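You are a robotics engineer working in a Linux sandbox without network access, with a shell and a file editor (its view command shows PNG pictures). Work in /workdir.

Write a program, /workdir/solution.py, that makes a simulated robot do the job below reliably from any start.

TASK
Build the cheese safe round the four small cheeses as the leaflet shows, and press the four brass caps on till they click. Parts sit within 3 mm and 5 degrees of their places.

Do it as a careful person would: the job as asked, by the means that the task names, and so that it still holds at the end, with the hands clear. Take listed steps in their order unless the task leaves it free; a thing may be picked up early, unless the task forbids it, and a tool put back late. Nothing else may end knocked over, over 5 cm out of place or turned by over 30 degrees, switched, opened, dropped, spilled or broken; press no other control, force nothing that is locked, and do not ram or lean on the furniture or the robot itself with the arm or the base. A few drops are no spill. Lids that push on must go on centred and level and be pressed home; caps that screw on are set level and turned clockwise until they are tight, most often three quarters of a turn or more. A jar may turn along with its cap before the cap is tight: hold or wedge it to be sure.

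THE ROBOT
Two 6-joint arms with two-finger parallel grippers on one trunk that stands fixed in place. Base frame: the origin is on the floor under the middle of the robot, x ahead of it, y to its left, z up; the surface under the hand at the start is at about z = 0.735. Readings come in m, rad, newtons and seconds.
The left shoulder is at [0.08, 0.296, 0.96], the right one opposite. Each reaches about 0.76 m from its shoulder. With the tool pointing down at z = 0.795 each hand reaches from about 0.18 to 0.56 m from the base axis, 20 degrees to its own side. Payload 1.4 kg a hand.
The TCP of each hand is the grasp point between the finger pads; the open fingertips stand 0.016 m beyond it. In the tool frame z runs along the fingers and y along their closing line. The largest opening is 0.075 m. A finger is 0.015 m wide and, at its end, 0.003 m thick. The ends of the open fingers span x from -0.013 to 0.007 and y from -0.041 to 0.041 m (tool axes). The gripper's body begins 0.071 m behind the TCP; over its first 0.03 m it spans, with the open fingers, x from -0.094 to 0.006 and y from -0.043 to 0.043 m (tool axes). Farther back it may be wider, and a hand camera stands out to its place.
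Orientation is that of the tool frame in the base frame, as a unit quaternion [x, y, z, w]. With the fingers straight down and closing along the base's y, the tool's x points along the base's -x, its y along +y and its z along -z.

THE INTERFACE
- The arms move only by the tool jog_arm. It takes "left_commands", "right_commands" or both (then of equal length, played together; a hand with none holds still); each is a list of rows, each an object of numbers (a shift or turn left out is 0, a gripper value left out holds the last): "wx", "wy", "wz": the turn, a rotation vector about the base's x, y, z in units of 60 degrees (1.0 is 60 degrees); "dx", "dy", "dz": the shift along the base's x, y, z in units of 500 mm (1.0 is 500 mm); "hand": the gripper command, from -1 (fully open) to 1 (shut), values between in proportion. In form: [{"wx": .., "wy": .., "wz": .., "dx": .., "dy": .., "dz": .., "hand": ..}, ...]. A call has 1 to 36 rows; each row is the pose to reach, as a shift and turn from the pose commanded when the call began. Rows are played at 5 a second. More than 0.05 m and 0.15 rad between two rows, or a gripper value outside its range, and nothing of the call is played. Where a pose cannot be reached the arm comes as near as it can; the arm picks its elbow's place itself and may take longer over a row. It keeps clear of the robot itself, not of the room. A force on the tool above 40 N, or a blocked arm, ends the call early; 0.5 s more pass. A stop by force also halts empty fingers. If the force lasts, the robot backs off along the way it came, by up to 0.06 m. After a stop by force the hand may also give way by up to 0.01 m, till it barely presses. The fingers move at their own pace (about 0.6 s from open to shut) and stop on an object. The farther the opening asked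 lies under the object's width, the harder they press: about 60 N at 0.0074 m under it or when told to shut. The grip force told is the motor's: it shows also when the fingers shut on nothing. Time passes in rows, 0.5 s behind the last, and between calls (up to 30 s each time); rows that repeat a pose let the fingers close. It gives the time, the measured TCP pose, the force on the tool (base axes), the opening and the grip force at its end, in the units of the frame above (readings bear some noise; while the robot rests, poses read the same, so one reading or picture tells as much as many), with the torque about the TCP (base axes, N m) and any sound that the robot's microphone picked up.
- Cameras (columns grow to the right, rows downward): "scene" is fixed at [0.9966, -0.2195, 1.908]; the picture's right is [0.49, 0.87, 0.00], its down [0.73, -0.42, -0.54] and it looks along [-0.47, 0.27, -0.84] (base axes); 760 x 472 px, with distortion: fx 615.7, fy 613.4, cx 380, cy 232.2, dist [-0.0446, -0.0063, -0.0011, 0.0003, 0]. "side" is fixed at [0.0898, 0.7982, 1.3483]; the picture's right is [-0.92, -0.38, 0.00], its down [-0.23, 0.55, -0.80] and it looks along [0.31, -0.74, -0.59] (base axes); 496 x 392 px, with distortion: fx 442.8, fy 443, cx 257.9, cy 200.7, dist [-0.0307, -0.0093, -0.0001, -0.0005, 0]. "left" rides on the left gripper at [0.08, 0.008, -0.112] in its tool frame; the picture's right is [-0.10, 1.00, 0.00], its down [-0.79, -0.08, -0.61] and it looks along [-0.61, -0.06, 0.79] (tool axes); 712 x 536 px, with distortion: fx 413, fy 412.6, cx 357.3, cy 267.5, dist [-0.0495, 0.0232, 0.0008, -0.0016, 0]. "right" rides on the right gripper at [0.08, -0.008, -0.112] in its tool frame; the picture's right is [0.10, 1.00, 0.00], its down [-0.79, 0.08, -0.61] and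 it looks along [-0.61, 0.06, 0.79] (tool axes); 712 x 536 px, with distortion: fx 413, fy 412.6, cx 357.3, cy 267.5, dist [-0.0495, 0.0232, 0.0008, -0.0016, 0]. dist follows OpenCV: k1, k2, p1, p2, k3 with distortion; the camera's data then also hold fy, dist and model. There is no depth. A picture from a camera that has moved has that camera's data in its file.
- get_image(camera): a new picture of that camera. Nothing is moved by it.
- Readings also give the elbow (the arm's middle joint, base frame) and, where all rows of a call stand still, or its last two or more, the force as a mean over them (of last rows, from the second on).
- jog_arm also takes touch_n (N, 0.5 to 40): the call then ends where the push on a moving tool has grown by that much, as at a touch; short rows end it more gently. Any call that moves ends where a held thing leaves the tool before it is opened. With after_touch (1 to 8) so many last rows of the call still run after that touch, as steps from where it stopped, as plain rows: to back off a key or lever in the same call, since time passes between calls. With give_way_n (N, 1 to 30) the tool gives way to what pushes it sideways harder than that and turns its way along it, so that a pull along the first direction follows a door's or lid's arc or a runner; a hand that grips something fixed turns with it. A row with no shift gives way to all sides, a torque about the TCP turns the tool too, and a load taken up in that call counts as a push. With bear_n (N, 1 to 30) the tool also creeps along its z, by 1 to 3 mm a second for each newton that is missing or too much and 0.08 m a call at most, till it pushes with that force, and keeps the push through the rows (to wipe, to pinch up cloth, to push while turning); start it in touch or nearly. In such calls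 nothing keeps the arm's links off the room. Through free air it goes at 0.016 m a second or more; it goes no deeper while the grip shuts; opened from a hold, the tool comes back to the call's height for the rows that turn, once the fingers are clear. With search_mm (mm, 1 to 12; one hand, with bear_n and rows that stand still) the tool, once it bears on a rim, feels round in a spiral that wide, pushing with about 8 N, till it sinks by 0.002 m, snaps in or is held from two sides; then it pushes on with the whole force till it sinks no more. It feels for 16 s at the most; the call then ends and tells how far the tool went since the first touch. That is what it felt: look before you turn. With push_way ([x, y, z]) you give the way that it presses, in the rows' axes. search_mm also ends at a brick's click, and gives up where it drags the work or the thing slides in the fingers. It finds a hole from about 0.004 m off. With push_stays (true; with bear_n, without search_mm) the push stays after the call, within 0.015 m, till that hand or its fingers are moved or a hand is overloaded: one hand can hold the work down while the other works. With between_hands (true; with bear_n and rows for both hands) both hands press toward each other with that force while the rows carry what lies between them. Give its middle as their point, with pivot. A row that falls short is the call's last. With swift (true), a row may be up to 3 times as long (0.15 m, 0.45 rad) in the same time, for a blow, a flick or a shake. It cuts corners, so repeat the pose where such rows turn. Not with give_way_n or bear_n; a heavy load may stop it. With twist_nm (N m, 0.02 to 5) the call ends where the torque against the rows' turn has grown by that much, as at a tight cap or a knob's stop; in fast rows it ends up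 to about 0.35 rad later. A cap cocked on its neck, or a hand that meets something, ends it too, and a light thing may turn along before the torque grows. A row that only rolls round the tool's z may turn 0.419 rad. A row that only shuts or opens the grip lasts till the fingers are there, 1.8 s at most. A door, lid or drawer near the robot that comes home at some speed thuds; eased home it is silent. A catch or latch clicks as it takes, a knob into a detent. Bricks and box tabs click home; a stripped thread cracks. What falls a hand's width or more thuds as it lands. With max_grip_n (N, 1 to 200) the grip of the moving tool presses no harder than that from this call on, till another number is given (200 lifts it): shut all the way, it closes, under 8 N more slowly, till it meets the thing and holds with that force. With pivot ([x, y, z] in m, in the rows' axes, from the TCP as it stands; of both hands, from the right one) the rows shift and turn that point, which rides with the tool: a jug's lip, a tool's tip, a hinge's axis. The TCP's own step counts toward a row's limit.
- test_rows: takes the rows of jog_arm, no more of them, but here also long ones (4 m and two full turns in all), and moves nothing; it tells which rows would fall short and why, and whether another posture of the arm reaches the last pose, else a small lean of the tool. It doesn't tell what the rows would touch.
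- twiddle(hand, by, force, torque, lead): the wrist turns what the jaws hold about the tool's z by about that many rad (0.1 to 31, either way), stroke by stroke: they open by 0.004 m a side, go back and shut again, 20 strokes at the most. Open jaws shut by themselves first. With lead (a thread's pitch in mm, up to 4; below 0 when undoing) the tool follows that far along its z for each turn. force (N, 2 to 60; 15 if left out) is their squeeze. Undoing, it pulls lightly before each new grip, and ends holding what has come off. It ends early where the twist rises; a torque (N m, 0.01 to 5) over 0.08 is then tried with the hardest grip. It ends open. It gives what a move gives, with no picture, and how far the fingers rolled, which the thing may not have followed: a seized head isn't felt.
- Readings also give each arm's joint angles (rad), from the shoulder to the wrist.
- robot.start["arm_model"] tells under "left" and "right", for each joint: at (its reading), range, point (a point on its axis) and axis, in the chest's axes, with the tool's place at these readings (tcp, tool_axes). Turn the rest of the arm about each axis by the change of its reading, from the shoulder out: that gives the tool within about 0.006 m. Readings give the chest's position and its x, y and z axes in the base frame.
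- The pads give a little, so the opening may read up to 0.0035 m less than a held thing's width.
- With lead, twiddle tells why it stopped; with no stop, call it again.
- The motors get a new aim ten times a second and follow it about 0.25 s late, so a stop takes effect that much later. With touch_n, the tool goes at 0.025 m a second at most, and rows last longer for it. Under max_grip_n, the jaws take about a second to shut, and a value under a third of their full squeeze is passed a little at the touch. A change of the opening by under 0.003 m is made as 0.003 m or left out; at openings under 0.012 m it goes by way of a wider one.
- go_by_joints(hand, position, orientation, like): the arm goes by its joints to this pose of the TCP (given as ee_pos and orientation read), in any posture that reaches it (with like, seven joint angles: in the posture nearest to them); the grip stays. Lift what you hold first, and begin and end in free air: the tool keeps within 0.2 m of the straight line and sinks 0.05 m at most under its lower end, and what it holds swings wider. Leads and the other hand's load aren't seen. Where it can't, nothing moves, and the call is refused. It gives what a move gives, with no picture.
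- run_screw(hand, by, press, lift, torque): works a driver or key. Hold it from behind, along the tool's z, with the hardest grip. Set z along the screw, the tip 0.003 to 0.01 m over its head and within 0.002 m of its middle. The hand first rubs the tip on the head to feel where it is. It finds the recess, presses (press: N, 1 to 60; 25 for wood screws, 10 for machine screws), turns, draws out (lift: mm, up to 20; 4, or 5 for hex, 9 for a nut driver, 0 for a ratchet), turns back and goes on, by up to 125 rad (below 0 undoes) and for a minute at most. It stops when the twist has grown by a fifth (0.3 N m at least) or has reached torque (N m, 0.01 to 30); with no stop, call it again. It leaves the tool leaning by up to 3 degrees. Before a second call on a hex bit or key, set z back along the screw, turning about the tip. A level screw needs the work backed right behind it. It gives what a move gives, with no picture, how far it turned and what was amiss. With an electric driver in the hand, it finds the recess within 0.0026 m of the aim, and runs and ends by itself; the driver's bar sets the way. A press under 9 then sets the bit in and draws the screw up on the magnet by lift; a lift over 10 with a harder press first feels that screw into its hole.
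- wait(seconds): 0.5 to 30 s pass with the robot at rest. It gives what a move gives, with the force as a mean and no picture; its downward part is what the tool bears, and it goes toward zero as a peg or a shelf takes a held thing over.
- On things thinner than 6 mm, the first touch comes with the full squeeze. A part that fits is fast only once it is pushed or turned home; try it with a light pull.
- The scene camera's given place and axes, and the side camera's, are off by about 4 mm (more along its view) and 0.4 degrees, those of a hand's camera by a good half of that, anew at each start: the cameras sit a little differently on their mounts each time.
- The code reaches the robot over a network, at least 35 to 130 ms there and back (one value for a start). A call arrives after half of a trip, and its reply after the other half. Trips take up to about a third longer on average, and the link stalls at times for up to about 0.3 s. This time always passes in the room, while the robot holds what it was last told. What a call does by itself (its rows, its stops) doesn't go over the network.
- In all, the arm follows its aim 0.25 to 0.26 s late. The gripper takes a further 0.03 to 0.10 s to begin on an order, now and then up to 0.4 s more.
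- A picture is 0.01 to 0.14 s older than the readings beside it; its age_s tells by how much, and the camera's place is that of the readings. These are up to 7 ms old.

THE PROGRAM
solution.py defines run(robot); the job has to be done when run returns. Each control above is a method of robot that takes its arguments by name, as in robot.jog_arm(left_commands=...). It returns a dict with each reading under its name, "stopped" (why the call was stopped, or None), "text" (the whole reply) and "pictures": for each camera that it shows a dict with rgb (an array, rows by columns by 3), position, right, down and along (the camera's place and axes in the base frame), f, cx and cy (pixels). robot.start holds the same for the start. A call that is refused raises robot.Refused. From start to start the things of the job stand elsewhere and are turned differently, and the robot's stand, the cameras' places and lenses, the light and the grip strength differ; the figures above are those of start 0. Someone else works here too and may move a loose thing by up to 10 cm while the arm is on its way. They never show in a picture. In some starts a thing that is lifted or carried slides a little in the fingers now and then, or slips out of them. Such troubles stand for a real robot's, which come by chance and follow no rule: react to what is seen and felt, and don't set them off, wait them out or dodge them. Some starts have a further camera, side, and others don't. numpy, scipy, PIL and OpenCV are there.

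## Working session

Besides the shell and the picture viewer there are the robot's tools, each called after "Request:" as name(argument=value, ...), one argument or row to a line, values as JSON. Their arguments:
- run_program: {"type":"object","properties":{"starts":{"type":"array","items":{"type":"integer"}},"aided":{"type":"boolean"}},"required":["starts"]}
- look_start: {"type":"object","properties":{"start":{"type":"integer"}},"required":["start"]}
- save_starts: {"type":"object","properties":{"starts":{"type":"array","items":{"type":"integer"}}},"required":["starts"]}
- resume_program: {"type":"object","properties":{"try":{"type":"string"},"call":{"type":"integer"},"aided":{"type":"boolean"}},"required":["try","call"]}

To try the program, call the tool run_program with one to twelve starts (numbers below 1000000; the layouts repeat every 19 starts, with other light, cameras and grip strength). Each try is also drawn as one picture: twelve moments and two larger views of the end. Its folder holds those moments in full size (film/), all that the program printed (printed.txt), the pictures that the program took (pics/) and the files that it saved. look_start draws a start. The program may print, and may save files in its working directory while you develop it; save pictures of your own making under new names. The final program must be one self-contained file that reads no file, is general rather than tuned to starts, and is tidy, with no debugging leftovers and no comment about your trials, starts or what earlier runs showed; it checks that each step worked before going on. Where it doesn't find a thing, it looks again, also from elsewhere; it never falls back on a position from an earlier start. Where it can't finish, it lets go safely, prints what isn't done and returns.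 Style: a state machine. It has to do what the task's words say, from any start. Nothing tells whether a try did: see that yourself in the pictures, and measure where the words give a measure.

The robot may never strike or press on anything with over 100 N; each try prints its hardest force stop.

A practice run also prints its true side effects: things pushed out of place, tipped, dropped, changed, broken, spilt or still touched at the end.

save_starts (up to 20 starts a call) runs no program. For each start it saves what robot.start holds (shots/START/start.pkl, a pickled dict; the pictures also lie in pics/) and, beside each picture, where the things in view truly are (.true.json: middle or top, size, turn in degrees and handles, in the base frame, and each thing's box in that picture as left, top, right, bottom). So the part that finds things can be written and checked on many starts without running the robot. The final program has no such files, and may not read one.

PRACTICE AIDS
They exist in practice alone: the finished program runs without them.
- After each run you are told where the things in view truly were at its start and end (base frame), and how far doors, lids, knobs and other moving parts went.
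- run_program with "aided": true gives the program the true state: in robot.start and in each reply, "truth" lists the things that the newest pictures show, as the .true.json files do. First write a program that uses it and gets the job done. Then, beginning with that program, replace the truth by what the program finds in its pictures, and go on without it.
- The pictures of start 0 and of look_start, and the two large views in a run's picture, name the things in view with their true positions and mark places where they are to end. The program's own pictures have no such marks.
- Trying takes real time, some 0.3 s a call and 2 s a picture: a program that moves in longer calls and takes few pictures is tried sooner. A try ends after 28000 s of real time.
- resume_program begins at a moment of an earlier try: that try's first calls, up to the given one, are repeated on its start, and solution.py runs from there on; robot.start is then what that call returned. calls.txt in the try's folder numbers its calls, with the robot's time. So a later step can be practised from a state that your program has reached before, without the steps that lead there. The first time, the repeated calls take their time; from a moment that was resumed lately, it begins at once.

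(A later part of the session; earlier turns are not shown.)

```bash
cd /workdir && cat src/70_cell.py
```

```text
# ---------------------------------------------------------------- the table as the robot knows it

KIT = {"base": 1, "roof": 1, "holder": 1, "panel": 4, "stand": 1, "post": 4, "leaflet": 1, "rack": 1, "cheese": 4, "cap": 4}
TURNS = {SHAPES["rack"]: (range(0, 180, 30), 8), SHAPES["bare cap"]: (range(0, 360, 45), 16),
         SHAPES["cheese"]: (range(0, 180, 20), 9), SHAPES["leaflet"]: ((-4, 0, 4), 3)}
LANDMARKS = {"base": 3.0, "roof": 2.0, "panel": 1.0, "rack": 0.8, "post": 0.5}      # how surely each is fitted
PATCHES = spots(np.arange(0.23, 0.84, 0.05), np.arange(-0.5, 0.51, 0.05), TABLE + 0.01)
CHART = np.stack(np.meshgrid(np.arange(120) * 0.01, np.arange(200) * 0.01 - 1, indexing="ij"), -1)


class Thing(Frame):
    def __init__(self, belief, kind):
        super().__init__(belief, np.eye(4), spread(1, 1))
        self.kind, self.shape = kind, SHAPES[kind]
        self.known = self.sure = self.home = False          # found, seen from near by, in its place
        self.glances = 0                                    # spent on it since it was last found
        self.handy = False                                  # will be within reach when its turn comes
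        self.astray = False                                 # it has got away from the hand or from its spot
        self.fallen, self.views = False, []                 # for a post or panel that has got away: the looks for it since
        self.members, self.whole = [], None                 # the parts that stand fast in it, and its shape with them

    @property
    def looks(self):
        return self.whole if self.members else self.shape

    def carry(self, members):
        self.members, self.whole = members, joined(self.shape, [(t.local, t.shape) for t in members])

    @property
    def hand(self):
        return self.parent if isinstance(self.parent, Arm) else None

    @property
    def middle(self):
        return apply(self.T, self.shape.middle)

    def play(self, size):
        """The covariance of a slip by about this many mm: in the fingers if it is held, else where it stands."""
        if self.hand:
            A, cov = adjoint(inv(self.local)), spread(np.array([1, 0.2, 1]) * size, np.array([0.4, 1.5, 0.4]) * size)
        else:
            A = adjoint(inv(self.T) @ pose(None, self.middle))
            cov = spread(size, size) if self.fallen else spread(np.array([1, 1, 0.3]) * size, np.array([0.3, 0.3, 1.5]) * size)
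        return A @ cov @ A.T


class Cell:
    """The robot, its cameras and the things before it."""

    def __init__(self, robot):
        self.robot, self.belief, self.rng = robot, Belief(), np.random.default_rng(0)
        self.arms = {side: Arm(self, side) for side in SIDES}
        self.left, self.right = self.arms.values()
        self.left.other, self.right.other = self.right, self.left
        self.cameras, self.lenses = {}, {}
        self.things = [Thing(self.belief, kind) for kind, count in KIT.items() for _ in range(count)]
        for name, data in robot.start["pictures"].items():
            self.lenses[name] = Picture(name, data)
            if name in SIDES:
                self.cameras[name] = Frame(self.belief, MOUNTS[name], spread(np.array([1.3, 1.3, 3]), 0.22), self.arms[name])
            else:
                self.cameras[name] = Frame(self.belief, self.lenses[name].given, spread(np.array([4, 4, 8]), 0.4))
        self.imagined, self.dropped, self.watched, self.unseen = [], [], [], np.ones(len(PATCHES), bool)
        self.last_loss, self.snaps = PATCHES.mean(0), 0
        self.ground = 0.16 + 3 * np.maximum(CHART[..., 0] - 0.6, 0)

    def call(self, control, **arguments):
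        """Uses a control of the robot, and counts the snaps that it hears."""
        try:
            reply = getattr(self.robot, control)(**arguments)
        except self.robot.Refused as refusal:
            raise Trouble(str(refusal)) from refusal
        self.snaps += any(sound in str(reply.get("heard")) for sound in ("snap", "click"))
        return reply

    def known(self, *kinds):
        return [t for t in self.things if t.known and (not kinds or t.kind in kinds)]

    def obstacles(self, ignore=()):
        gone = {place.kind for place in self.imagined}
        there = [t for t in self.known() if t not in ignore and t.kind not in gone and not t.hand]
        return [(t.T, t.shape) for t in there] + [(place.seats()[0], SHAPES[place.kind]) for place in self.imagined]

    @contextlib.contextmanager
    def when_filled(self, steps):
        """Plans made meanwhile reckon with the safe as it will stand after some steps."""
        self.imagined = sum(steps, [])
        try:
            yield
        finally:
            self.imagined = []

    def chart(self):
        """Sets how low the arms may go. They keep high until the tall things are known, and always away from the kit."""
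        sure = [t for t in self.known() if t.sure]
        kinds = {t.kind for t in sure}
        if {"holder", "stand"} <= kinds:
            away = np.min([np.linalg.norm(CHART - t.middle[:2], axis=-1) - t.shape.radius for t in sure], 0)
            ground = np.maximum(away - 0.1, -0.004) + 3 * np.maximum(CHART[..., 0] - 0.6, 0) * ("leaflet" not in kinds)
            self.ground = np.minimum(self.ground, ground)
        if "leaflet" in kinds:
            self.ground = np.minimum(self.ground, 0.16)

    def floor(self, P):
        i, j = (np.clip((P[..., k] - CHART[0, 0, k]) / 0.01, 0, CHART.shape[k] - 1).astype(int) for k in (0, 1))
        return TABLE + self.ground[i, j]

    def shoot(self, camera):
        return Picture(camera, self.call("get_image", camera=camera)["pictures"][camera])

    def blockers(self, but=None, postures=None):
        """All that may hide a thing from a camera: (pose, shape) pairs."""
        found = [(t.T, t.shape) for t in self.known() if not but or t not in (but, *but.members)]
        for arm in self.arms.values():
            F = arm.frames((postures or {}).get(arm, arm.q))
            found += [(F[-1], hand_shape(round(arm.opening / MM)))] + [(F[k], shape) for k, shape in LIMBS]
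        return found

    def sight(self, picture, camera_pose, shape, blockers):
        """A function that tells which edges of a shape the picture shows, at a pose in the camera's axes."""
        others = [(inv(T) @ camera_pose, other) for T, other in blockers]

        def visible(T):
            E = shape.seen_from(inv(T)[:3, 3])
            P = apply(T, E[:, AT])
            shown = picture.shows(P)
            return E[shown][~hidden(others, P[shown])]
        return visible

    def see_fingers(self, picture):
        """Learns from the fingers' outline how a hand's camera sits on it."""
        arm, camera = self.arms[picture.camera], self.cameras[picture.camera]
        edges = hand_shape(round(arm.opening / MM, 1)).edges
        fit = Fit(picture, lambda T: edges, inv(camera.local), self.belief.doubt(camera, arm), self.rng)
        if fit.share > 0.6:
            self.belief.learn(camera, arm, fit.information * 0.5, fit.evidence * 0.5)
        return fit

    def match(self, picture, thing, slips=()):
        camera = self.cameras[picture.camera]
        visible = self.sight(picture, camera.T, thing.looks, self.blockers(thing))
        return Fit(picture, visible, self.belief.relative(camera, thing)[0], self.belief.doubt(camera, thing, slips),
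                   self.rng, thing.shape.rough)

    def in_view(self, picture, thing):
        """The share of a thing's edges that the picture should show."""
        camera = self.cameras[picture.camera]
        T = self.belief.relative(camera, thing)[0]
        if not picture.shows(apply(T, thing.looks.balls[::7, :3])).any():
            return 0.0
        shown = self.sight(picture, camera.T, thing.looks, self.blockers(thing))(T)
        return len(shown) / np.clip(len(thing.looks.seen_from(inv(T)[:3, 3])), 1, 300) * (len(shown) >= 14)

    def look(self, camera, *wanted):
        return self.study(self.shoot(camera), *wanted)

    def study(self, picture, *wanted):
        """Learns from a few landmarks and the wanted things in a picture. Tells for each in sight whether it was found."""
        eye, members = self.cameras[picture.camera], [m for t in self.things for m in t.members]
        shares = {t: self.in_view(picture, t) for t in self.known() if t in wanted or t.kind in LANDMARKS and t not in members}
        worth = {t: share * LANDMARKS.get(t.kind, 0.2) / max(0.2, np.linalg.norm(t.T[:3, 3] - eye.T[:3, 3]))
                 for t, share in shares.items() if share > (0.15 if t in wanted else 0.25)}
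        seen, arm = {}, eye.parent
        for k, t in enumerate(sorted(worth, key=worth.get, reverse=True)):
            if k < 4 or t in wanted:
                first = arm and t.kind in ("base", "roof") and not t.hand and not any(seen.values()) and shares[t] > 0.25
                seen[t] = self.see(picture, t, 0.62, [arm.wobble(3), arm.wobble(9)] if first else [])
        for t in wanted:
            if seen.get(t) is False and t.kind != "base":
                seen[t] = self.see(picture, t, 0.55, self.excuses(t, arm))
        self.watched = [t for t in wanted if seen.get(t) and t.hand not in (None, arm)]
        return seen

    def excuses(self, thing, arm):
        """The slips that may be why the camera on an arm doesn't find a thing where it should be."""
        slips = [(thing, thing.play(size)) for size in ((2, 6, 14) if thing.hand and thing.kind in LANDMARKS else (2, 6))]
        if not thing.hand:
            return [] if thing.home else slips
        if thing.hand is not arm:
            return [thing.hand.wobble(3)] + slips
        return [] if thing in self.watched else slips

    def see(self, picture, thing, least, slips=()):
        """Fits one thing and learns from it. One of some slips is believed if it fits much better with that."""
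        def merit(fit):
            return fit.share * (fit.surprise < 30)

        fit, (node, more) = self.match(picture, thing), (thing, 0)
        for slip in slips:
            other = self.match(picture, thing, [slip]) if merit(fit) < 0.8 else fit
            if merit(other) > max(0.66, merit(fit) + 0.12):
                fit, (node, more) = other, slip
        if merit(fit) > least:
            node.loosen(more)
            self.belief.learn(self.cameras[picture.camera], thing, fit.information, fit.evidence)
        return bool(merit(fit) > least)

    def best_pose(self, picture, clue, seed, blockers):
        """Fits a shape near a seed, in all the turns that colours don't tell apart. Gives the best fit's merit and pose.
        A lying cap is tried once more from that pose, as its two ends look much alike."""
        eye, shape, cap = self.cameras[picture.camera].T, clue.shape, clue.shape is SHAPES["bare cap"]
        visible, (turns, yaw) = self.sight(picture, eye, shape, blockers), TURNS.get(shape, ((0,), 5))

        def tried(T, turn, sideways, yaw):
            middle = apply(T, shape.middle)
            T = pose(rz(turn * DEG), middle) @ moved(T, -middle)
            fit = Fit(picture, visible, inv(eye) @ T, clue.doubt(T, sideways, yaw), self.rng, shape.rough)
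            if fit.count <= 0.4 * len(shape.seen_from(inv(fit.T)[:3, 3])):
                return 0.0, T
            return fit.share - 0.1 * fit.misfit + (0.25 * hollowness(picture, fit.T) if cap else 0), eye @ fit.T

        if shape in (SHAPES["bare cap"], SHAPES["cheese"]) and lean(seed) < 1:
            turns, yaw = (0,), 0.1
        fits = [tried(seed, turn, 0.8 * clue.step / MM, yaw) for turn in turns]
        merit, T = max(fits, key=lambda fit: fit[0])
        if cap and lean(seed) > 1 and merit > 0.5:
            fits += [tried(T, turn, 1.2, 8) for turn in (0, 90, 180, 270)]
        return max(fits, key=lambda fit: fit[0])

    def near(self, picture, thing):
        return np.linalg.norm(thing.middle - self.cameras[picture.camera].T[:3, 3]) < 0.4 + 1.2 * thing.shape.radius

    def seek(self, picture, kind, former):
        """Looks all over a picture, and at some former poses, for the missing things of a kind. Takes in what it finds."""
        missing = [t for t in self.things if t.kind == kind and not t.known]
        if not missing or kind not in CLUES:
            return
        eye, blockers, found = self.cameras[picture.camera].T, self.blockers(), []
        free = unexplained(picture, eye, [(T, shape.solids) for T, shape in blockers])
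        missing.sort(key=lambda t: not t.astray)
        for clue in (clue for clue in CLUES[kind] if missing[0].astray or not clue.rare):
            seeds = clue.seeds(picture, eye, free)
            seeds += [(0.8, T) for T in former if abs(lean(T) - lean(clue.rest)) < 0.3]
            if kind == "cap":
                seeds = [(score - clutter(picture, eye, apply(T, clue.shape.middle)), T) for score, T in seeds]
            for score, seed in sorted(seeds, key=lambda seed: -seed[0])[:len(missing) + len(former) + 3]:
                merit, T = self.best_pose(picture, clue, seed, blockers)
                if merit > 0.55 and merit + 0.5 * score > clue.worth:
                    found.append((merit + 0.5 * score, T, clue))
        for merit, T, clue in sorted(found, key=lambda entry: -entry[0]):
            core = apply(T, clue.shape.middle + 0.7 * (clue.shape.balls[:, :3] - clue.shape.middle))
            decoy = self.guesses_at(kind, apply(T, clue.shape.middle), 0.02) > (5 if picture.camera in SIDES else 0)
            if missing and not decoy and clearance(np.c_[core, 0 * core[:, 0]][None], self.obstacles())[0] > 0:
                self.take_in(picture, missing.pop(0), clue, T)
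                note("  found", kind, apply(T, clue.shape.middle), round(merit, 2))

    def guesses_at(self, kind, spot, within):
        """How often a thing of this kind has been guessed at a spot, and dropped."""
        return sum(k == kind and np.linalg.norm(spot - other) < within for k, other in self.dropped)

    def take_in(self, picture, thing, clue, T):
        """Enters a thing that has been found. A cap, being small, and a cheese that may have tumbled have to be found twice."""
        eye = self.cameras[picture.camera]
        thing.reset(T, clue.doubt(T, 15, 12))
        visible = self.sight(picture, eye.T, clue.shape, self.blockers())
        fit = Fit(picture, visible, inv(eye.T) @ T, clue.doubt(T, 2, 2), self.rng, clue.shape.rough)
        if fit.count:
            self.belief.learn(eye, thing, fit.information, fit.evidence)
        thing.shape, thing.known, thing.sure, thing.glances = clue.shape, True, False, 0
        plain = self.near(picture, thing) and fit.share > 0.7 and self.in_view(picture, thing) > 0.6
        twice = thing.kind == "cap" or thing.kind == "cheese" and thing.astray
        if thing.kind == "leaflet" or plain and (not twice or self.guesses_at(thing.kind, thing.middle, 0.008)):
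            self.confirm(thing)

    def confirm(self, thing):
        """A thing has been seen from near by. The parts that stand in it now count one by one."""
        thing.shape, thing.sure, thing.glances = SHAPES[thing.kind], True, 0
        kind, poses = ROWS.get(thing.kind, (None, ()))
        for part, local in zip((t for t in self.things if t.kind == kind), poses):
            part.reset(local, spread(np.array([0.7, 0.7, 0.4]), 0.6), thing)
            part.known = part.sure = True

    def lose(self, thing):
        thing.known = thing.sure = thing.handy = False
        thing.fallen, thing.views, thing.glances = thing.kind in FALLEN, [], 0

    def suspect(self, spot):
        """Begins a search anew, from a spot outwards."""
        self.unseen[:], self.last_loss = True, spot

    def misplace(self, thing):
        """A part has got away from where it was."""
        self.lose(thing)
        self.suspect(thing.middle)
        thing.astray = True
        for other in self.known(*FALLEN) if thing.fallen else ():
            if not other.home and np.linalg.norm(other.middle - thing.middle) < 0.2:
                other.loosen(spread(1, np.array([3, 3, 1])))

    def hunt(self, thing, haunts):
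        """Looks from a new side at where a post or panel got away.
        Seeks it in the last few such views: anywhere near, and at some likely poses."""
        clue, spot, thing.glances = FALLEN[thing.kind], np.r_[thing.middle[:2], TABLE + 0.04], thing.glances + 1
        picture = self.glance(spot, shun=[eye[:3, 3] for _, eye, _ in thing.views])
        if picture:
            view = picture, self.cameras[picture.camera].T, {arm: arm.q for arm in self.arms.values()}
            thing.views = thing.views[-4:] + [view]
        if len(thing.views) < 3:
            return
        unlike = [SHAPES[kind] for kind in ("base", *ROWS, *FALLEN) if kind != thing.kind]
        scenes = [(picture, eye, self.blockers(None, postures)) for picture, eye, postures in thing.views]
        views = [(picture, eye, unexplained(picture, eye, [(T, s.painted or s.solids) for T, s in blockers if s not in unlike]))
                 for picture, eye, blockers in scenes]

        def merit(T):
            fits = [Fit(picture, self.sight(picture, eye, clue.shape, blockers), inv(eye) @ T, clue.doubt(T, 3, 3), self.rng)
                    for picture, eye, blockers in scenes]
            return sum(fit.count * fit.share for fit in fits) / (sum(fit.count for fit in fits) + 40)

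        poses = [clue.turned(T, R) for T in clue.guesses(views, spot, self.obstacles(), self.rng) for R in clue.turns]
        rated = [(merit(T), T) for T in poses] + [(merit(T) + 0.04, T) for T in (thing.T, *haunts)]
        best, T = max(rated, key=lambda entry: entry[0])
        note("hunt", round(best, 2), apply(T, clue.shape.middle), round(lean(T) / DEG))
        if best > 0.72 - 0.02 * thing.glances:
            if thing.kind == "panel":       # its foot and its top look alike; it has come down on its foot
                T = min(T, clue.turned(T, rx(np.pi)), key=lambda T: np.linalg.norm((T[:3, 3] - spot)[:2]) + 2 * T[2, 3])
            T = max(T @ about_z(4 if thing.kind == "post" else 2), key=lambda T: T[2, :3] @ clue.rest[2, :3])
            thing.reset(T, clue.doubt(T, 4, 3))
            thing.known, thing.views = True, []
            self.confirm(thing)
            self.glance(thing.middle, thing)

    def follow(self, base):
        """The fixed camera looks whether the safe has been shifted, and finds it again."""
        picture, eye = self.shoot("scene"), self.cameras["scene"].T
        if self.in_view(picture, base) < 0.3 or self.see(picture, base, 0.6):
            return False
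        visible, doubt = self.sight(picture, eye, base.looks, self.blockers(base)), CLUES["base"][0].doubt(base.T, 18, 12)
        ways = np.arange(-2, 3) * 0.04
        fits = [Fit(picture, visible, inv(eye) @ moved(base.T, way), doubt, self.rng) for way in spots(ways, ways, 0)]
        best = max(fits, key=lambda fit: fit.share * (fit.count > 60))
        if best.share * (best.count > 60) < 0.68 or apart(base.T, eye @ best.T)[0] < 0.008:
            return False
        base.local = eye @ best.T
        base.loosen(CLUES["base"][0].doubt(base.T, 5, 3))
        self.see(picture, base, 0.6)
        return True

    def check(self, thing):
        """Looks closely at a thing that is only guessed. What no close look confirms is dropped."""
        thing.glances += 1
        self.glance(thing.middle, thing)
        if thing.known and not thing.sure and thing.glances > 3:
            self.dropped += [(thing.kind, thing.middle)] * 3
            self.lose(thing)

    def scan(self, picture, *wanted):
        """Takes stock in a picture: checks what was only seen from afar, and seeks what is missing."""
        eye = self.cameras[picture.camera]
        guessed = [t for t in self.known() if not t.sure and self.near(picture, t) and self.in_view(picture, t) > 0.6]
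        seen = self.study(picture, *{t: 0 for t in (*guessed, *wanted) if t.kind not in ("rack", "cheese", "cap")})
        if np.trace(self.belief.doubt(None, eye)[3:, 3:]) > (1.5 * DEG) ** 2 and self.known("base"):
            return
        for thing in guessed:
            if seen.get(thing) and thing.kind != "rack":
                self.confirm(thing)
            else:
                self.lose(thing)
                self.dropped.append((thing.kind, thing.middle))
                note("  again", thing.kind, thing.middle)
        former = [t.T for t in guessed if t.kind == "cap"]
        for kind in KIT:
            self.seek(picture, kind, former if kind == "cap" else [])
        if picture.camera in SIDES:
            self.unseen &= ~self.in_sight(self.arms[picture.camera], self.arms[picture.camera].q, PATCHES)
        self.chart()

    def in_sight(self, arm, q, P, but=None):
        """Which points a hand's camera sees well from a posture."""
        eye = arm.frames(q)[-1] @ self.cameras[arm.side].local
        P = apply(inv(eye), P)
        good = self.lenses[arm.side].shows(P, 25) & (np.linalg.norm(P, axis=1) < 0.4 + (1.2 * but.shape.radius if but else 0.1))
        good[good] = ~hidden([(inv(T) @ eye, shape) for T, shape in self.blockers(but, {arm: q})], P[good])
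        return good

    def glance(self, spot, thing=None, arms=None, shun=()):
        """Brings an empty hand to where its camera sees a spot, or a thing there, and most of what else is in doubt.
        It keeps away from the places to shun. Gives the picture, if there was a way."""
        guessed = [t for t in self.known() if not t.sure]
        others = np.vstack([PATCHES[self.unseen], *(t.middle + UP * t.shape.radius for t in guessed)])
        worth = np.r_[np.full(self.unseen.sum(), 0.01), np.full(len(guessed), 0.15)]
        own = apply(thing.T, thing.shape.balls[::1 + len(thing.shape.balls) // 40, :3]) if thing else spot + hoop(40, 0) * MM
        marks = [(t.T[:3, 3] + 0.08 * np.c_[CORNERS, (0.3,) * 4], t) for t in self.known("base", "roof") if t is not thing]
        views, steep = [], bool(thing and thing.astray and thing.kind == "cheese")      # from above it is plain how it lies
        for arm in arms or [arm for arm in self.arms.values() if not arm.held]:
            for q in self.vantages(arm, spot, (0.3, 0.36) if thing is None or thing.shape.radius < 0.1 else (0.36, 0.46))[:40]:
                merit = 4 * self.in_sight(arm, q, own, thing).mean() + self.in_sight(arm, q, others) @ worth
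                merit += 0.5 * max((self.in_sight(arm, q, *mark).mean() for mark in marks), default=0) - arm.stride(arm.q, q)
                eye = apply(arm.frames(q)[-1], MOUNTS[arm.side][:3, 3])
                merit += 12 * min((np.linalg.norm(eye - p) for p in shun), default=0) + 5 * steep * unit(eye - spot)[2]
                views.append((merit, arm, q))
        for _, arm, q in sorted(views, key=lambda view: -view[0])[:4]:
            try:
                arm.travel(q)
            except NoWay:
                continue
            picture = self.shoot(arm.side)
            self.scan(picture, *[thing] * bool(thing and thing.fallen))
            return picture
        return None

    def vantages(self, arm, spot, ranges=(0.2, 0.25, 0.32, 0.42)):
        """Free postures from which a hand's camera sees a spot just past the fingertips; the nearer ones first."""
        way, slope, far, roll = (a.ravel() for a in np.meshgrid(np.arange(0, 360, 20) * DEG, np.arange(15, 80, 15) * DEG,
                                                                ranges, np.arange(-80, 81, 40) * DEG))
        R = rz(way) @ ry(slope) @ np.array([[0, 0, 1.0], [1, 0, 0], [0, 1, 0]]) @ rz(roll)
        eyes = spot - R[:, :, 2] * far[:, None]
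        q, spare = arm.joints_for(pose(R @ rx(-15 * DEG), eyes) @ inv(self.cameras[arm.side].local), 1)
        order = [k for k in np.argsort(far + self.rng.uniform(0, 0.15, len(far))) if spare[k] > 0.12][:260]
        return q[order][arm.room(q[order], WIDEST) > 0.03] if order else q[:0]

    def information(self, arm, q, thing, origin):
        """What a hand's camera would tell of a thing from a posture, in the axes of a pose."""
        eye, lens = arm.frames(q)[-1] @ self.cameras[arm.side].local, self.lenses[arm.side]
        T = inv(eye) @ thing.T
        edges = self.sight(lens, eye, thing.looks, self.blockers(thing, {arm: q}))(T)
        if len(edges) < 14:
            return np.zeros((6, 6))
        slope = Outline(lens, edges, T).slope @ adjoint(inv(thing.T) @ origin)
        return slope.T @ slope / (0.5 + len(edges) / 100)

    def watch(self, arm, thing, carrier, spot, anew=False):
        """Brings an empty hand to where its camera best tells how a thing lies to its carrier, at a spot."""
        origin = pose(None, spot)
        A = adjoint(inv(origin) @ thing.T)
        prior = np.linalg.inv(9 * A @ self.belief.doubt(carrier, thing) @ A.T + spread(0.7, 0.7))
        scale = np.array([1, 1, 0.3, 0.03, 0.03, 0.06]) ** 2

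        def doubt_after(q):
            own = self.information(arm, q, thing, origin)
            rest = self.information(arm, q, carrier, origin) + np.linalg.inv(spread(3, 0.7))
            after = np.linalg.inv(prior + own @ np.linalg.solve(own + rest, rest))
            return np.sqrt(np.diag(after) @ scale) + 0.1 * MM * arm.stride(arm.q, q) * (-1 if anew else 1)

        stay = [arm.q] if arm.room(arm.q[None])[0] > 0.025 and not anew else []
        for q in sorted(stay + list(self.vantages(arm, spot)[:36]), key=doubt_after)[:3]:
            try:
                if arm.stride(arm.q, q) > 0:
                    arm.travel(q, False)
                return True
            except NoWay:
                continue
        return False
```

```bash
cd /workdir && cat dev/lg.sh; ls runs/050_start143 | head -20; grep -n "mishap" runs/050_start143/printed.txt | head; grep -n "mishap" runs/050_start140/printed.txt | head
```

```text
#!/bin/bash
# lg.sh [run] : short log of a run
d=/workdir/runs/$1; [ -d $d ] || d=$(ls -d /workdir/runs/${1}* | tail -1); echo $d
python3 - "$d" "${2:-0}" "${3:-99999}" <<'PY'
import sys,re
for l in open(sys.argv[1]+'/log.txt'):
    m=re.match(r'\[(\d+)\]',l)
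    if m and not int(sys.argv[2])<=int(m[1])<=int(sys.argv[3]): continue
    if ' look ' in l: l=re.sub(r' n\d+ s0?([\d.]+) x(\d+) d\S+ r\S+',lambda m:' '+m[1]+('x'+m[2] if int(m[2])>9 else ''),l).replace(' | ',' ')
    print(re.sub(r'  +',' ',l.rstrip())[:170])
PY
tail -4 $d/printed.txt
b0000.pkl
b0010.pkl
b0012.pkl
b0015.pkl
b0022.pkl
b0029.pkl
b0036.pkl
b0040.pkl
b0041.pkl
b0045.pkl
b0050.pkl
b0053.pkl
b0055.pkl
b0056.pkl
b0060.pkl
b0066.pkl
b0074.pkl
b0079.pkl
b0083.pkl
b0085.pkl
```

```bash
cd /workdir && cat src/75_plan.py
```

```text
# ---------------------------------------------------------------- the places in the safe

ENTRIES = {"rack": RECESS, "cheese": 3, "post": SHOULDER, "panel": POST_TOP - SHOULDER, "roof": 23, "cap": 11}


class Place:
    """Where one part belongs: a pose on a thing that is there before it."""

    fall = 0.016            # a fall this deep counts as much as a tight grip

    def __init__(self, kind, carrier, at, turn=0.0):
        self.kind, self.carrier, self.thing, self.done, self.presses = kind, carrier, None, False, 0
        self.local = pose(rz(turn), np.array(at) * MM)
        self.turns = about_z({"panel": 2, "cheese": 24, "cap": 24}.get(kind, 4))
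        self.entry = ENTRIES[kind] * MM             # how high above its seat it first meets the safe
        self.proud = 0.006 * (kind == "cap")        # how high it may stand until it is pressed on
        self.shorts = np.array({"panel": (0, 8, 16, 24, 32, 48), "cap": (0, 5)}.get(kind, (0,))) * MM
        self.near = 0.034 if kind == "panel" else 0.014                 # how high above its entry it is clear of the safe
        self.slack = {"panel": 0.056, "cap": 0.010}.get(kind, 0.004)    # from how high it goes down by itself

    @property
    def open(self):
        """Whether there is still work to do here. A cap that won't click after some presses is left as it is."""
        return not self.done and self.presses < 5

    def holds(self, thing):
        """Whether a part is in this place or over it, if only askew."""
        return np.linalg.norm((thing.T - self.seats()[0])[:2, 3]) < 0.025

    def suits(self, offset):
        """Whether a part that is off the seat by this much sits in it."""
        level = np.linalg.norm(offset[3:5]) < {"cheese": 4.5, "cap": 12}.get(self.kind, 2.2) * DEG
        return level and np.linalg.norm(offset[:2]) < 2.8 * MM and offset[2] < self.proud + 2.2 * MM

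    def fill(self, thing, seat):
        self.thing, thing.home, self.done, base = thing, True, self.kind != "cap", self.carrier.thing
        if self.kind in ("post", "panel"):
            thing.reset(inv(base.T) @ seat, spread(0.3, 0.3), base)
            base.carry(base.members + [thing])

    def empty(self):
        self.carrier.thing.carry([t for t in self.carrier.thing.members if t is not self.thing])
        self.thing.home, self.thing, self.done = False, None, False

    def seats(self):
        """The poses in which the part is right. It may be let go above them, by one of the shorts."""
        T = self.carrier.thing.T if self.carrier.thing else self.carrier.seats()[0]
        return T @ self.local @ self.turns


class Slot(Place):
    """Where a post or a panel stood at first, and can be put back."""

    def __init__(self, row, local):
        super().__init__(ROWS[row.kind][0], SimpleNamespace(thing=row), local[:3, 3] / MM, heading(local[:3, 0]))
        self.entry, self.shorts, self.near, self.slack = row.shape.high[2] - local[2, 3], np.zeros(1), 0.014, 0.005

    def fill(self, thing, seat):
        thing.reset(inv(self.carrier.thing.T) @ seat, spread(0.7, 0.6), self.carrier.thing)


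def free_slots(cell, thing):
    slots = [Slot(row, local) for row in cell.known(*ROWS) for local in ROWS[row.kind][1] if ROWS[row.kind][0] == thing.kind]
    others = [t for t in cell.known(thing.kind) if t is not thing]
    return [slot for slot in slots if all(apart(slot.seats()[0], t.T)[0] > 0.03 for t in others)]


class Station:
    """Free spots on the table, where a part is put down to be taken anew."""

    entry, shorts, fall = 0.0, np.array([1, 4, 7]) * MM, 0.003

    def __init__(self, poses):
        self.poses = poses

    def seats(self):
        return self.poses


def yard(base, *things):
    """Spots on the bare table: under and between things that lie on it, and from them to the base."""
    feet = np.vstack([base.middle] + [apply(t.T, (t.shape.high - 0.015) * np.c_[CORNERS, np.zeros(4)]) for t in things])
    sides, grid = ConvexHull(feet[:, :2]).equations, spots(np.arange(0.24, 0.7, 0.02), np.arange(-0.5, 0.5, 0.02), TABLE)
    return grid[(grid[:, :2] @ sides[:, :2].T + sides[:, 2]).max(1) < 0]


def places(base):
    """All places, step by step as the leaflet has them."""
    ground = SimpleNamespace(thing=base)
    rack = Place("rack", ground, (0, 0, BASE_TOP - RECESS))
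    cheeses = [Place("cheese", rack, (*RING * c, DECK)) for c in CORNERS]
    posts = [Place("post", ground, (*SOCKET * c, BASE_TOP - SHOULDER)) for c in CORNERS]
    panels = [Place("panel", ground, (*SOCKET * (CORNERS[k - 1] + CORNERS[k]) / 2, BASE_TOP), (k + 1) * np.pi / 2)
              for k in range(4)]
    eaves = BASE_TOP - SHOULDER + POST_TOP
    roof = Place("roof", ground, (0, 0, eaves))
    caps = [Place("cap", ground, (*SOCKET * c, eaves + PLATE + 1)) for c in CORNERS]
    return [[rack], cheeses, posts, panels, [roof], caps]


# ---------------------------------------------------------------- choosing a hand and a grip
# A grip is the tool's pose in the axes of a part. Its hold is that pose once the jaws have squared the part.

HOVER, STROKE = 0.028, 0.045


class Handling:
    """How one kind of part is gripped; lengths come in mm."""

    def __init__(self, width, force, spare, lift, choices):
        self.width, self.force = width * MM, force
        self.wide, self.ajar = (width + 2 * spare) * MM, (width + 9) * MM       # the opening before and after the hold
        self.lift = lift * MM                                                   # straight up from where it stood
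        self.grips, self.holds, self.costs = map(np.array, zip(*choices))


def upright_grips(turns, spots, tilts):
    for turn, (x, z, cost), tilt in itertools.product(about_z(turns), spots, tilts):
        grip = turn @ tool_pose((x * MM, 0, z * MM), 0, tilt * DEG)
        yield grip, grip, cost + (tilt / 45) ** 2


def lying_cap_grips(yaws):
    """Across the cap or end to end, with the fingertips just off the table. The jaws may be askew to it, and banked."""
    tips = hand_balls(34)[hand_balls(34)[:, 2] > 0]
    for yaw, bank, tilt in itertools.product(yaws, (-12, 0, 12), range(-40, 66, 5)):
        square = 90 * round(yaw / 90)
        T = pose(rx(bank * DEG) @ ry(-tilt * DEG) @ DOWN, (0, 0, 0.009)) @ shift(0, 0, -0.009)
        low = placed(T, tips)
        T = moved(T, UP * max(0, 0.002 - (low[:, 2] - low[:, 3]).min()))
        held = T @ shift(0, apply(inv(T), (0, 0, 0.009))[1], 0)
        frames = [inv(LYING["cap"]) @ pose(rz(a * DEG), (0.001 if square % 180 else -0.002, 0, 0)) for a in (yaw, square)]
        if square % 180 == 0 or bank == 0 and abs(yaw - square) <= 10:
            cost = (tilt / 60) ** 2 + (bank / 18) ** 2 + abs(yaw - square) / 20 + square % 180 / 90
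            yield frames[0] @ T, frames[1] @ held, cost


def lying_cheese_grips(tilts):
    """Across a cheese that lies on its side. Either face may become its top."""
    for yaw, tilt, flip in itertools.product((0, np.pi), tilts, (np.eye(4), pose(rx(np.pi), (0, 0, 0.026)))):
        grip = inv(LYING["cheese"]) @ tool_pose((0, 0, 0.0205), yaw, tilt * DEG) @ shift(0, 0, -0.011)
        yield grip, flip @ grip, (tilt / 60) ** 2


def turning_grips():
    """For a post that lies and only has to be turned round on the table."""
    for (grip, _, cost), roll in itertools.product(upright_grips(1, ALONG_POST, range(50, 131, 20)), about_z(2)):
        yield grip @ roll, grip @ roll, cost - (lean(grip @ pose(DOWN)) / 45 / DEG) ** 2 + 4 * grip[2, 2] ** 2


def raking_grips():
    """For a thing at the origin: the fingers lie over it, and their tips reach down beyond it."""
    tips = hand_balls(12)[hand_balls(12)[:, 2] > 0.012]
    for tilt, roll, short in itertools.product(range(20, 73, 4), range(-90, 91, 30), (0, 0.01, 0.02)):
        T = tool_pose((0, 0, 0), 0, tilt * DEG) @ pose(rz(roll * DEG))
        ends = placed(T, tips)
        low = ends[ends[:, 2] < ends[:, 2].min() + 0.005]
        way = 0.02 - short - low[:, 0].mean(), -low[:, 1].mean(), 0.008 + short / 5 - low[:, 2].min()
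        for grip in about_z(24) @ moved(T, way):
            yield grip, grip, (tilt / 40) ** 2 + abs(roll) / 120 + short / 0.004


def along_panel(xs):
    return [(x, 107, abs(x) / 30) for x in xs]


ALONG_POST = [(x, z, abs(z - 85) / 60 - x / 14) for x in (0, -7) for z in range(40, 116, 15)]
HANDLING = {
    "rack": Handling(14, 60, 10, 35, upright_grips(24, [(0, 38, 0), (0, 43, 0.4)], range(-20, 66, 7))),
    "cheese": Handling(40.5, 2, 8, 35, [*upright_grips(24, [(0, 24, 0)], range(-30, 55, 7)),
                                        *upright_grips(36, [(-6, 25, 1)], range(38, 55, 4))]),
    "lying cheese": Handling(40.5, 2, 8, 35, lying_cheese_grips(range(-54, 55, 3))),
    "post": Handling(22, 60, 9, 40, [*upright_grips(4, [(0, 105, 0), (0, 90, 0)], range(-20, 81, 10)),
                                     *upright_grips(4, [(0, 72, 0.1), (0, 55, 0.4)], range(30, 81, 10))]),
    "panel": Handling(12, 60, 10, 35, upright_grips(2, along_panel(range(-40, 41, 20)), range(-30, 81, 10))),
    "roof": Handling(26, 60, 10, 35, upright_grips(24, [(0, 41, 0)], range(-20, 51, 10))),
    "cap": Handling(18, 60, 8, 35, upright_grips(24, [(0, 21, 0)], range(-20, 51, 10))),
    "lying cap": Handling(18, 60, 8, 35, lying_cap_grips((0, 180))),
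    "awkward cap": Handling(18, 7, 9, 35, lying_cap_grips([a + b for a in range(0, 360, 90) for b in range(-20, 21, 10)])),
    "fallen post": Handling(22, 60, 8, 45, upright_grips(4, ALONG_POST, range(-20, 91, 10))),
    "awkward post": Handling(22, 60, 8, 45, turning_grips()),
    "fallen panel": Handling(12, 60, 6, 45, [
        *upright_grips(2, along_panel(range(-45, 46, 15)), range(-60, 81, 10)),
        *upright_grips(2, [(-56, z, 1.5) for z in range(45, 106, 12)], range(20, 91, 10))]),
    "far cap": Handling(12, 60, 0, 35, raking_grips()),
}


def handling(kind, T, roughly=False):
    """How to grip a part that lies at T; roughly, if it only has to get to another spot on the table."""
    if kind in LYING and lean(T) > 1:
        return HANDLING["awkward cap" if roughly and kind == "cap" else "lying " + kind]
    if kind in FALLEN and lean(T) > 0.15:
        return HANDLING["awkward post" if roughly and kind == "post" else "fallen " + kind]
    return HANDLING[kind]


def awkwardness(arm, T, opening, ignore=(), need=1.5 * MM):
    """For tool poses: nought if easy, more near the joints' limits and near things, infinite if impossible."""
    q, spare = arm.joints_for(T, 2)
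    cost, ok = np.full(len(T), np.inf), spare > 0.05 * (need > 0)
    if ok.any():
        gap = arm.room(q[ok], opening, False, (arm.other, *ignore), 0.025)
        tight = (np.clip(0.01 - gap, 0, 1) / 0.007) ** 2 + (0.025 - gap) * 15
        cost[ok] = np.where(gap > need, tight, np.inf) + (np.clip(0.35 - spare[ok], 0, 1) / 0.2) ** 2 + 0.1 * q[ok, 4] ** 2
    return cost


def along(arm, T, ways, opening, ignore, cost, need=1.5 * MM):
    """The mean awkwardness of tool poses that are moved in each of some ways, added to a cost."""
    cost = np.zeros(T.shape[:-2]) + cost
    for way in ways:
        ok = np.isfinite(cost)
        if ok.any():
            cost[ok] += awkwardness(arm, moved(T, way)[ok], opening, ignore, need) / len(ways)
    return cost


def cost_to_take(arm, thing, how, T, ks=slice(None)):
    """For a part at each of the poses T, the cost of taking it with each grip."""
    T = T[..., None, :, :] @ how.grips[ks]
    return along(arm, T, (0, way_off(T) * (how.lift + 0.015), UP * how.lift * 0.7), how.wide, [thing], how.costs[ks])


def cost_to_put(arm, thing, how, place, holds, bias=0.0):
    """For each hold: the cost of the easiest seat, which one that is, and how far above it the hand lets go.
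    Before the thing is in the hand, there has to be some room to spare."""
    seats, (hover, need) = place.seats(), (0.006, -MM) if arm.held else (HOVER, 1.5 * MM)
    T, tilt = seats[:, None] @ holds, lean(seats[0] @ holds @ pose(DOWN))
    ways = UP * (place.entry + hover), UP * max(place.entry, place.shorts[-1])
    above = along(arm, T, ways, how.ajar, [thing], bias + 0.3 * tilt ** 2, need)
    cost = np.vstack([along(arm, T, [UP * short], how.ajar, [thing], above, need) + short / place.fall
                      for short in place.shorts])
    best = cost.argmin(0)
    return cost.min(0), best % len(seats), place.shorts[best // len(seats)]


def easiest(cost, count):
    return np.argsort(cost)[:min(count, np.isfinite(cost).sum())]


class Move:
    """The easiest way to take one of some things to a place; with some whim, another good one."""

    def __init__(self, cell, things, place, bias=0.0, whim=0.0):
        self.cost, self.place = np.inf, place
        for thing, arm in itertools.product(things, cell.arms.values()):
            how = handling(thing.kind, thing.T, isinstance(place, Station))
            take = cost_to_take(arm, thing, how, thing.T) + cell.rng.uniform(0, whim, len(how.grips))
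            ks = easiest(take, 100)
            if len(ks):
                put, turns, shorts = cost_to_put(arm, thing, how, place, how.holds[ks], bias)
                k = np.argmin(take[ks] + put)
                if take[ks[k]] + put[k] < self.cost:
                    self.cost, self.thing, self.arm, self.how = take[ks[k]] + put[k], thing, arm, how
                    self.grip, self.hold, self.turn, self.short = how.grips[ks[k]], how.holds[ks[k]], turns[k], shorts[k]

    def revise(self, places):
        """Picks a seat for the thing as it now lies in the fingers, rather the one that it had. Tells whether there is any."""
        options = []
        for place in (place for place in places if len(place.seats())):
            other = (np.arange(len(place.seats())) != self.turn) | (place is not self.place)
            put = cost_to_put(self.arm, self.thing, self.how, place, inv(self.thing.local)[None], 1.5 * other[:, None])
            options.append((*(each[0] for each in put), place))
        cost, *choice = min(options, key=lambda option: option[0], default=[np.inf])
        if np.isfinite(cost):
            self.turn, self.short, self.place = choice
        return bool(np.isfinite(cost))


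class Stroke:
    """The easiest way to rake a cap that no grip can take towards an arm's shoulder."""

    def __init__(self, cell, thing, whim):
        self.cost, self.place, self.thing, self.how = np.inf, None, thing, HANDLING["far cap"]
        T = moved(self.how.grips, (*thing.middle[:2], TABLE))
        ways = -T[:, :3, 2] * (1, 1, 0) / np.linalg.norm(T[:, :2, 2], axis=1)[:, None]
        for arm in cell.arms.values():
            homeward = ways @ unit((arm.root - thing.middle) * (1, 1, 0))
            cost = self.how.costs + 8 * (1 - homeward) + cell.rng.uniform(0, whim, len(T))
            cost = along(arm, T, (0, UP * 0.025, UP * 0.05), self.how.wide, [thing], cost)
            cost = along(arm, moved(T, STROKE * ways), (0, UP * 0.04), self.how.wide, [thing], cost)
            k = cost.argmin()
            if cost[k] < self.cost:
                self.cost, self.arm, self.grip, self.way = cost[k], arm, inv(thing.T) @ T[k], STROKE * ways[k]


def can_take(cell, thing):
    how = handling(thing.kind, thing.T, True)
    return min(cost_to_take(arm, thing, how, thing.T).min() for arm in cell.arms.values()) < 6


def free_poses(cell, thing, yard, rest=np.eye(4)):
    """Poses on some free spots of the yard, for a thing that rests in a certain way."""
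    obstacles, half = cell.obstacles([thing]), np.abs(rest[:2, :3] @ (thing.shape.high - thing.shape.low)) / 2
    free = yard[clearance(np.c_[yard + UP * 0.005, 0 * yard[:, 0]][:, None], obstacles, 0.2) > half.min() + 0.017]
    free = free[cell.rng.permutation(len(free))[:80 if thing.kind in FALLEN else 40]]
    centred = moved(rest, -apply(rest, thing.shape.middle) * (1, 1, 0))
    poses = (pose(None, free)[:, None] @ about_z(18) @ centred).reshape(-1, 4, 4)
    return poses[clearance(placed(poses, thing.shape.balls[::3]), obstacles) > 0.012] if len(poses) else poses


def detour(cell, thing, steps, yard):
    """The move to a free spot in the yard from which a thing gets best to a free place in the last of these steps."""
    rest = FALLEN[thing.kind].rest if thing.fallen else LYING[thing.kind] if lean(thing.T) > 1 else np.eye(4)
    poses = free_poses(cell, thing, yard, rest)
    how, onward = handling(thing.kind, rest), np.full(len(poses), np.inf)
    goals = [place for place in steps[-1] if not place.thing] + free_slots(cell, thing)
    for arm in cell.arms.values():
        with cell.when_filled(steps[:-1]):
            put = np.min([cost_to_put(arm, thing, how, goal, how.holds)[0] for goal in goals], 0)
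        ks = easiest(np.where((rest @ how.grips)[:, 2, 2] < -0.3, put + how.costs, np.inf), 14)
        with cell.when_filled(steps[:-1] if thing.fallen else steps):
            if len(ks):
                onward = np.minimum(onward, (cost_to_take(arm, thing, how, poses, ks) + put[ks]).min(1))
    best = easiest(onward, 60)
    return Move(cell, [thing] if len(best) else [], Station(poses[best]), onward[best, None])
```

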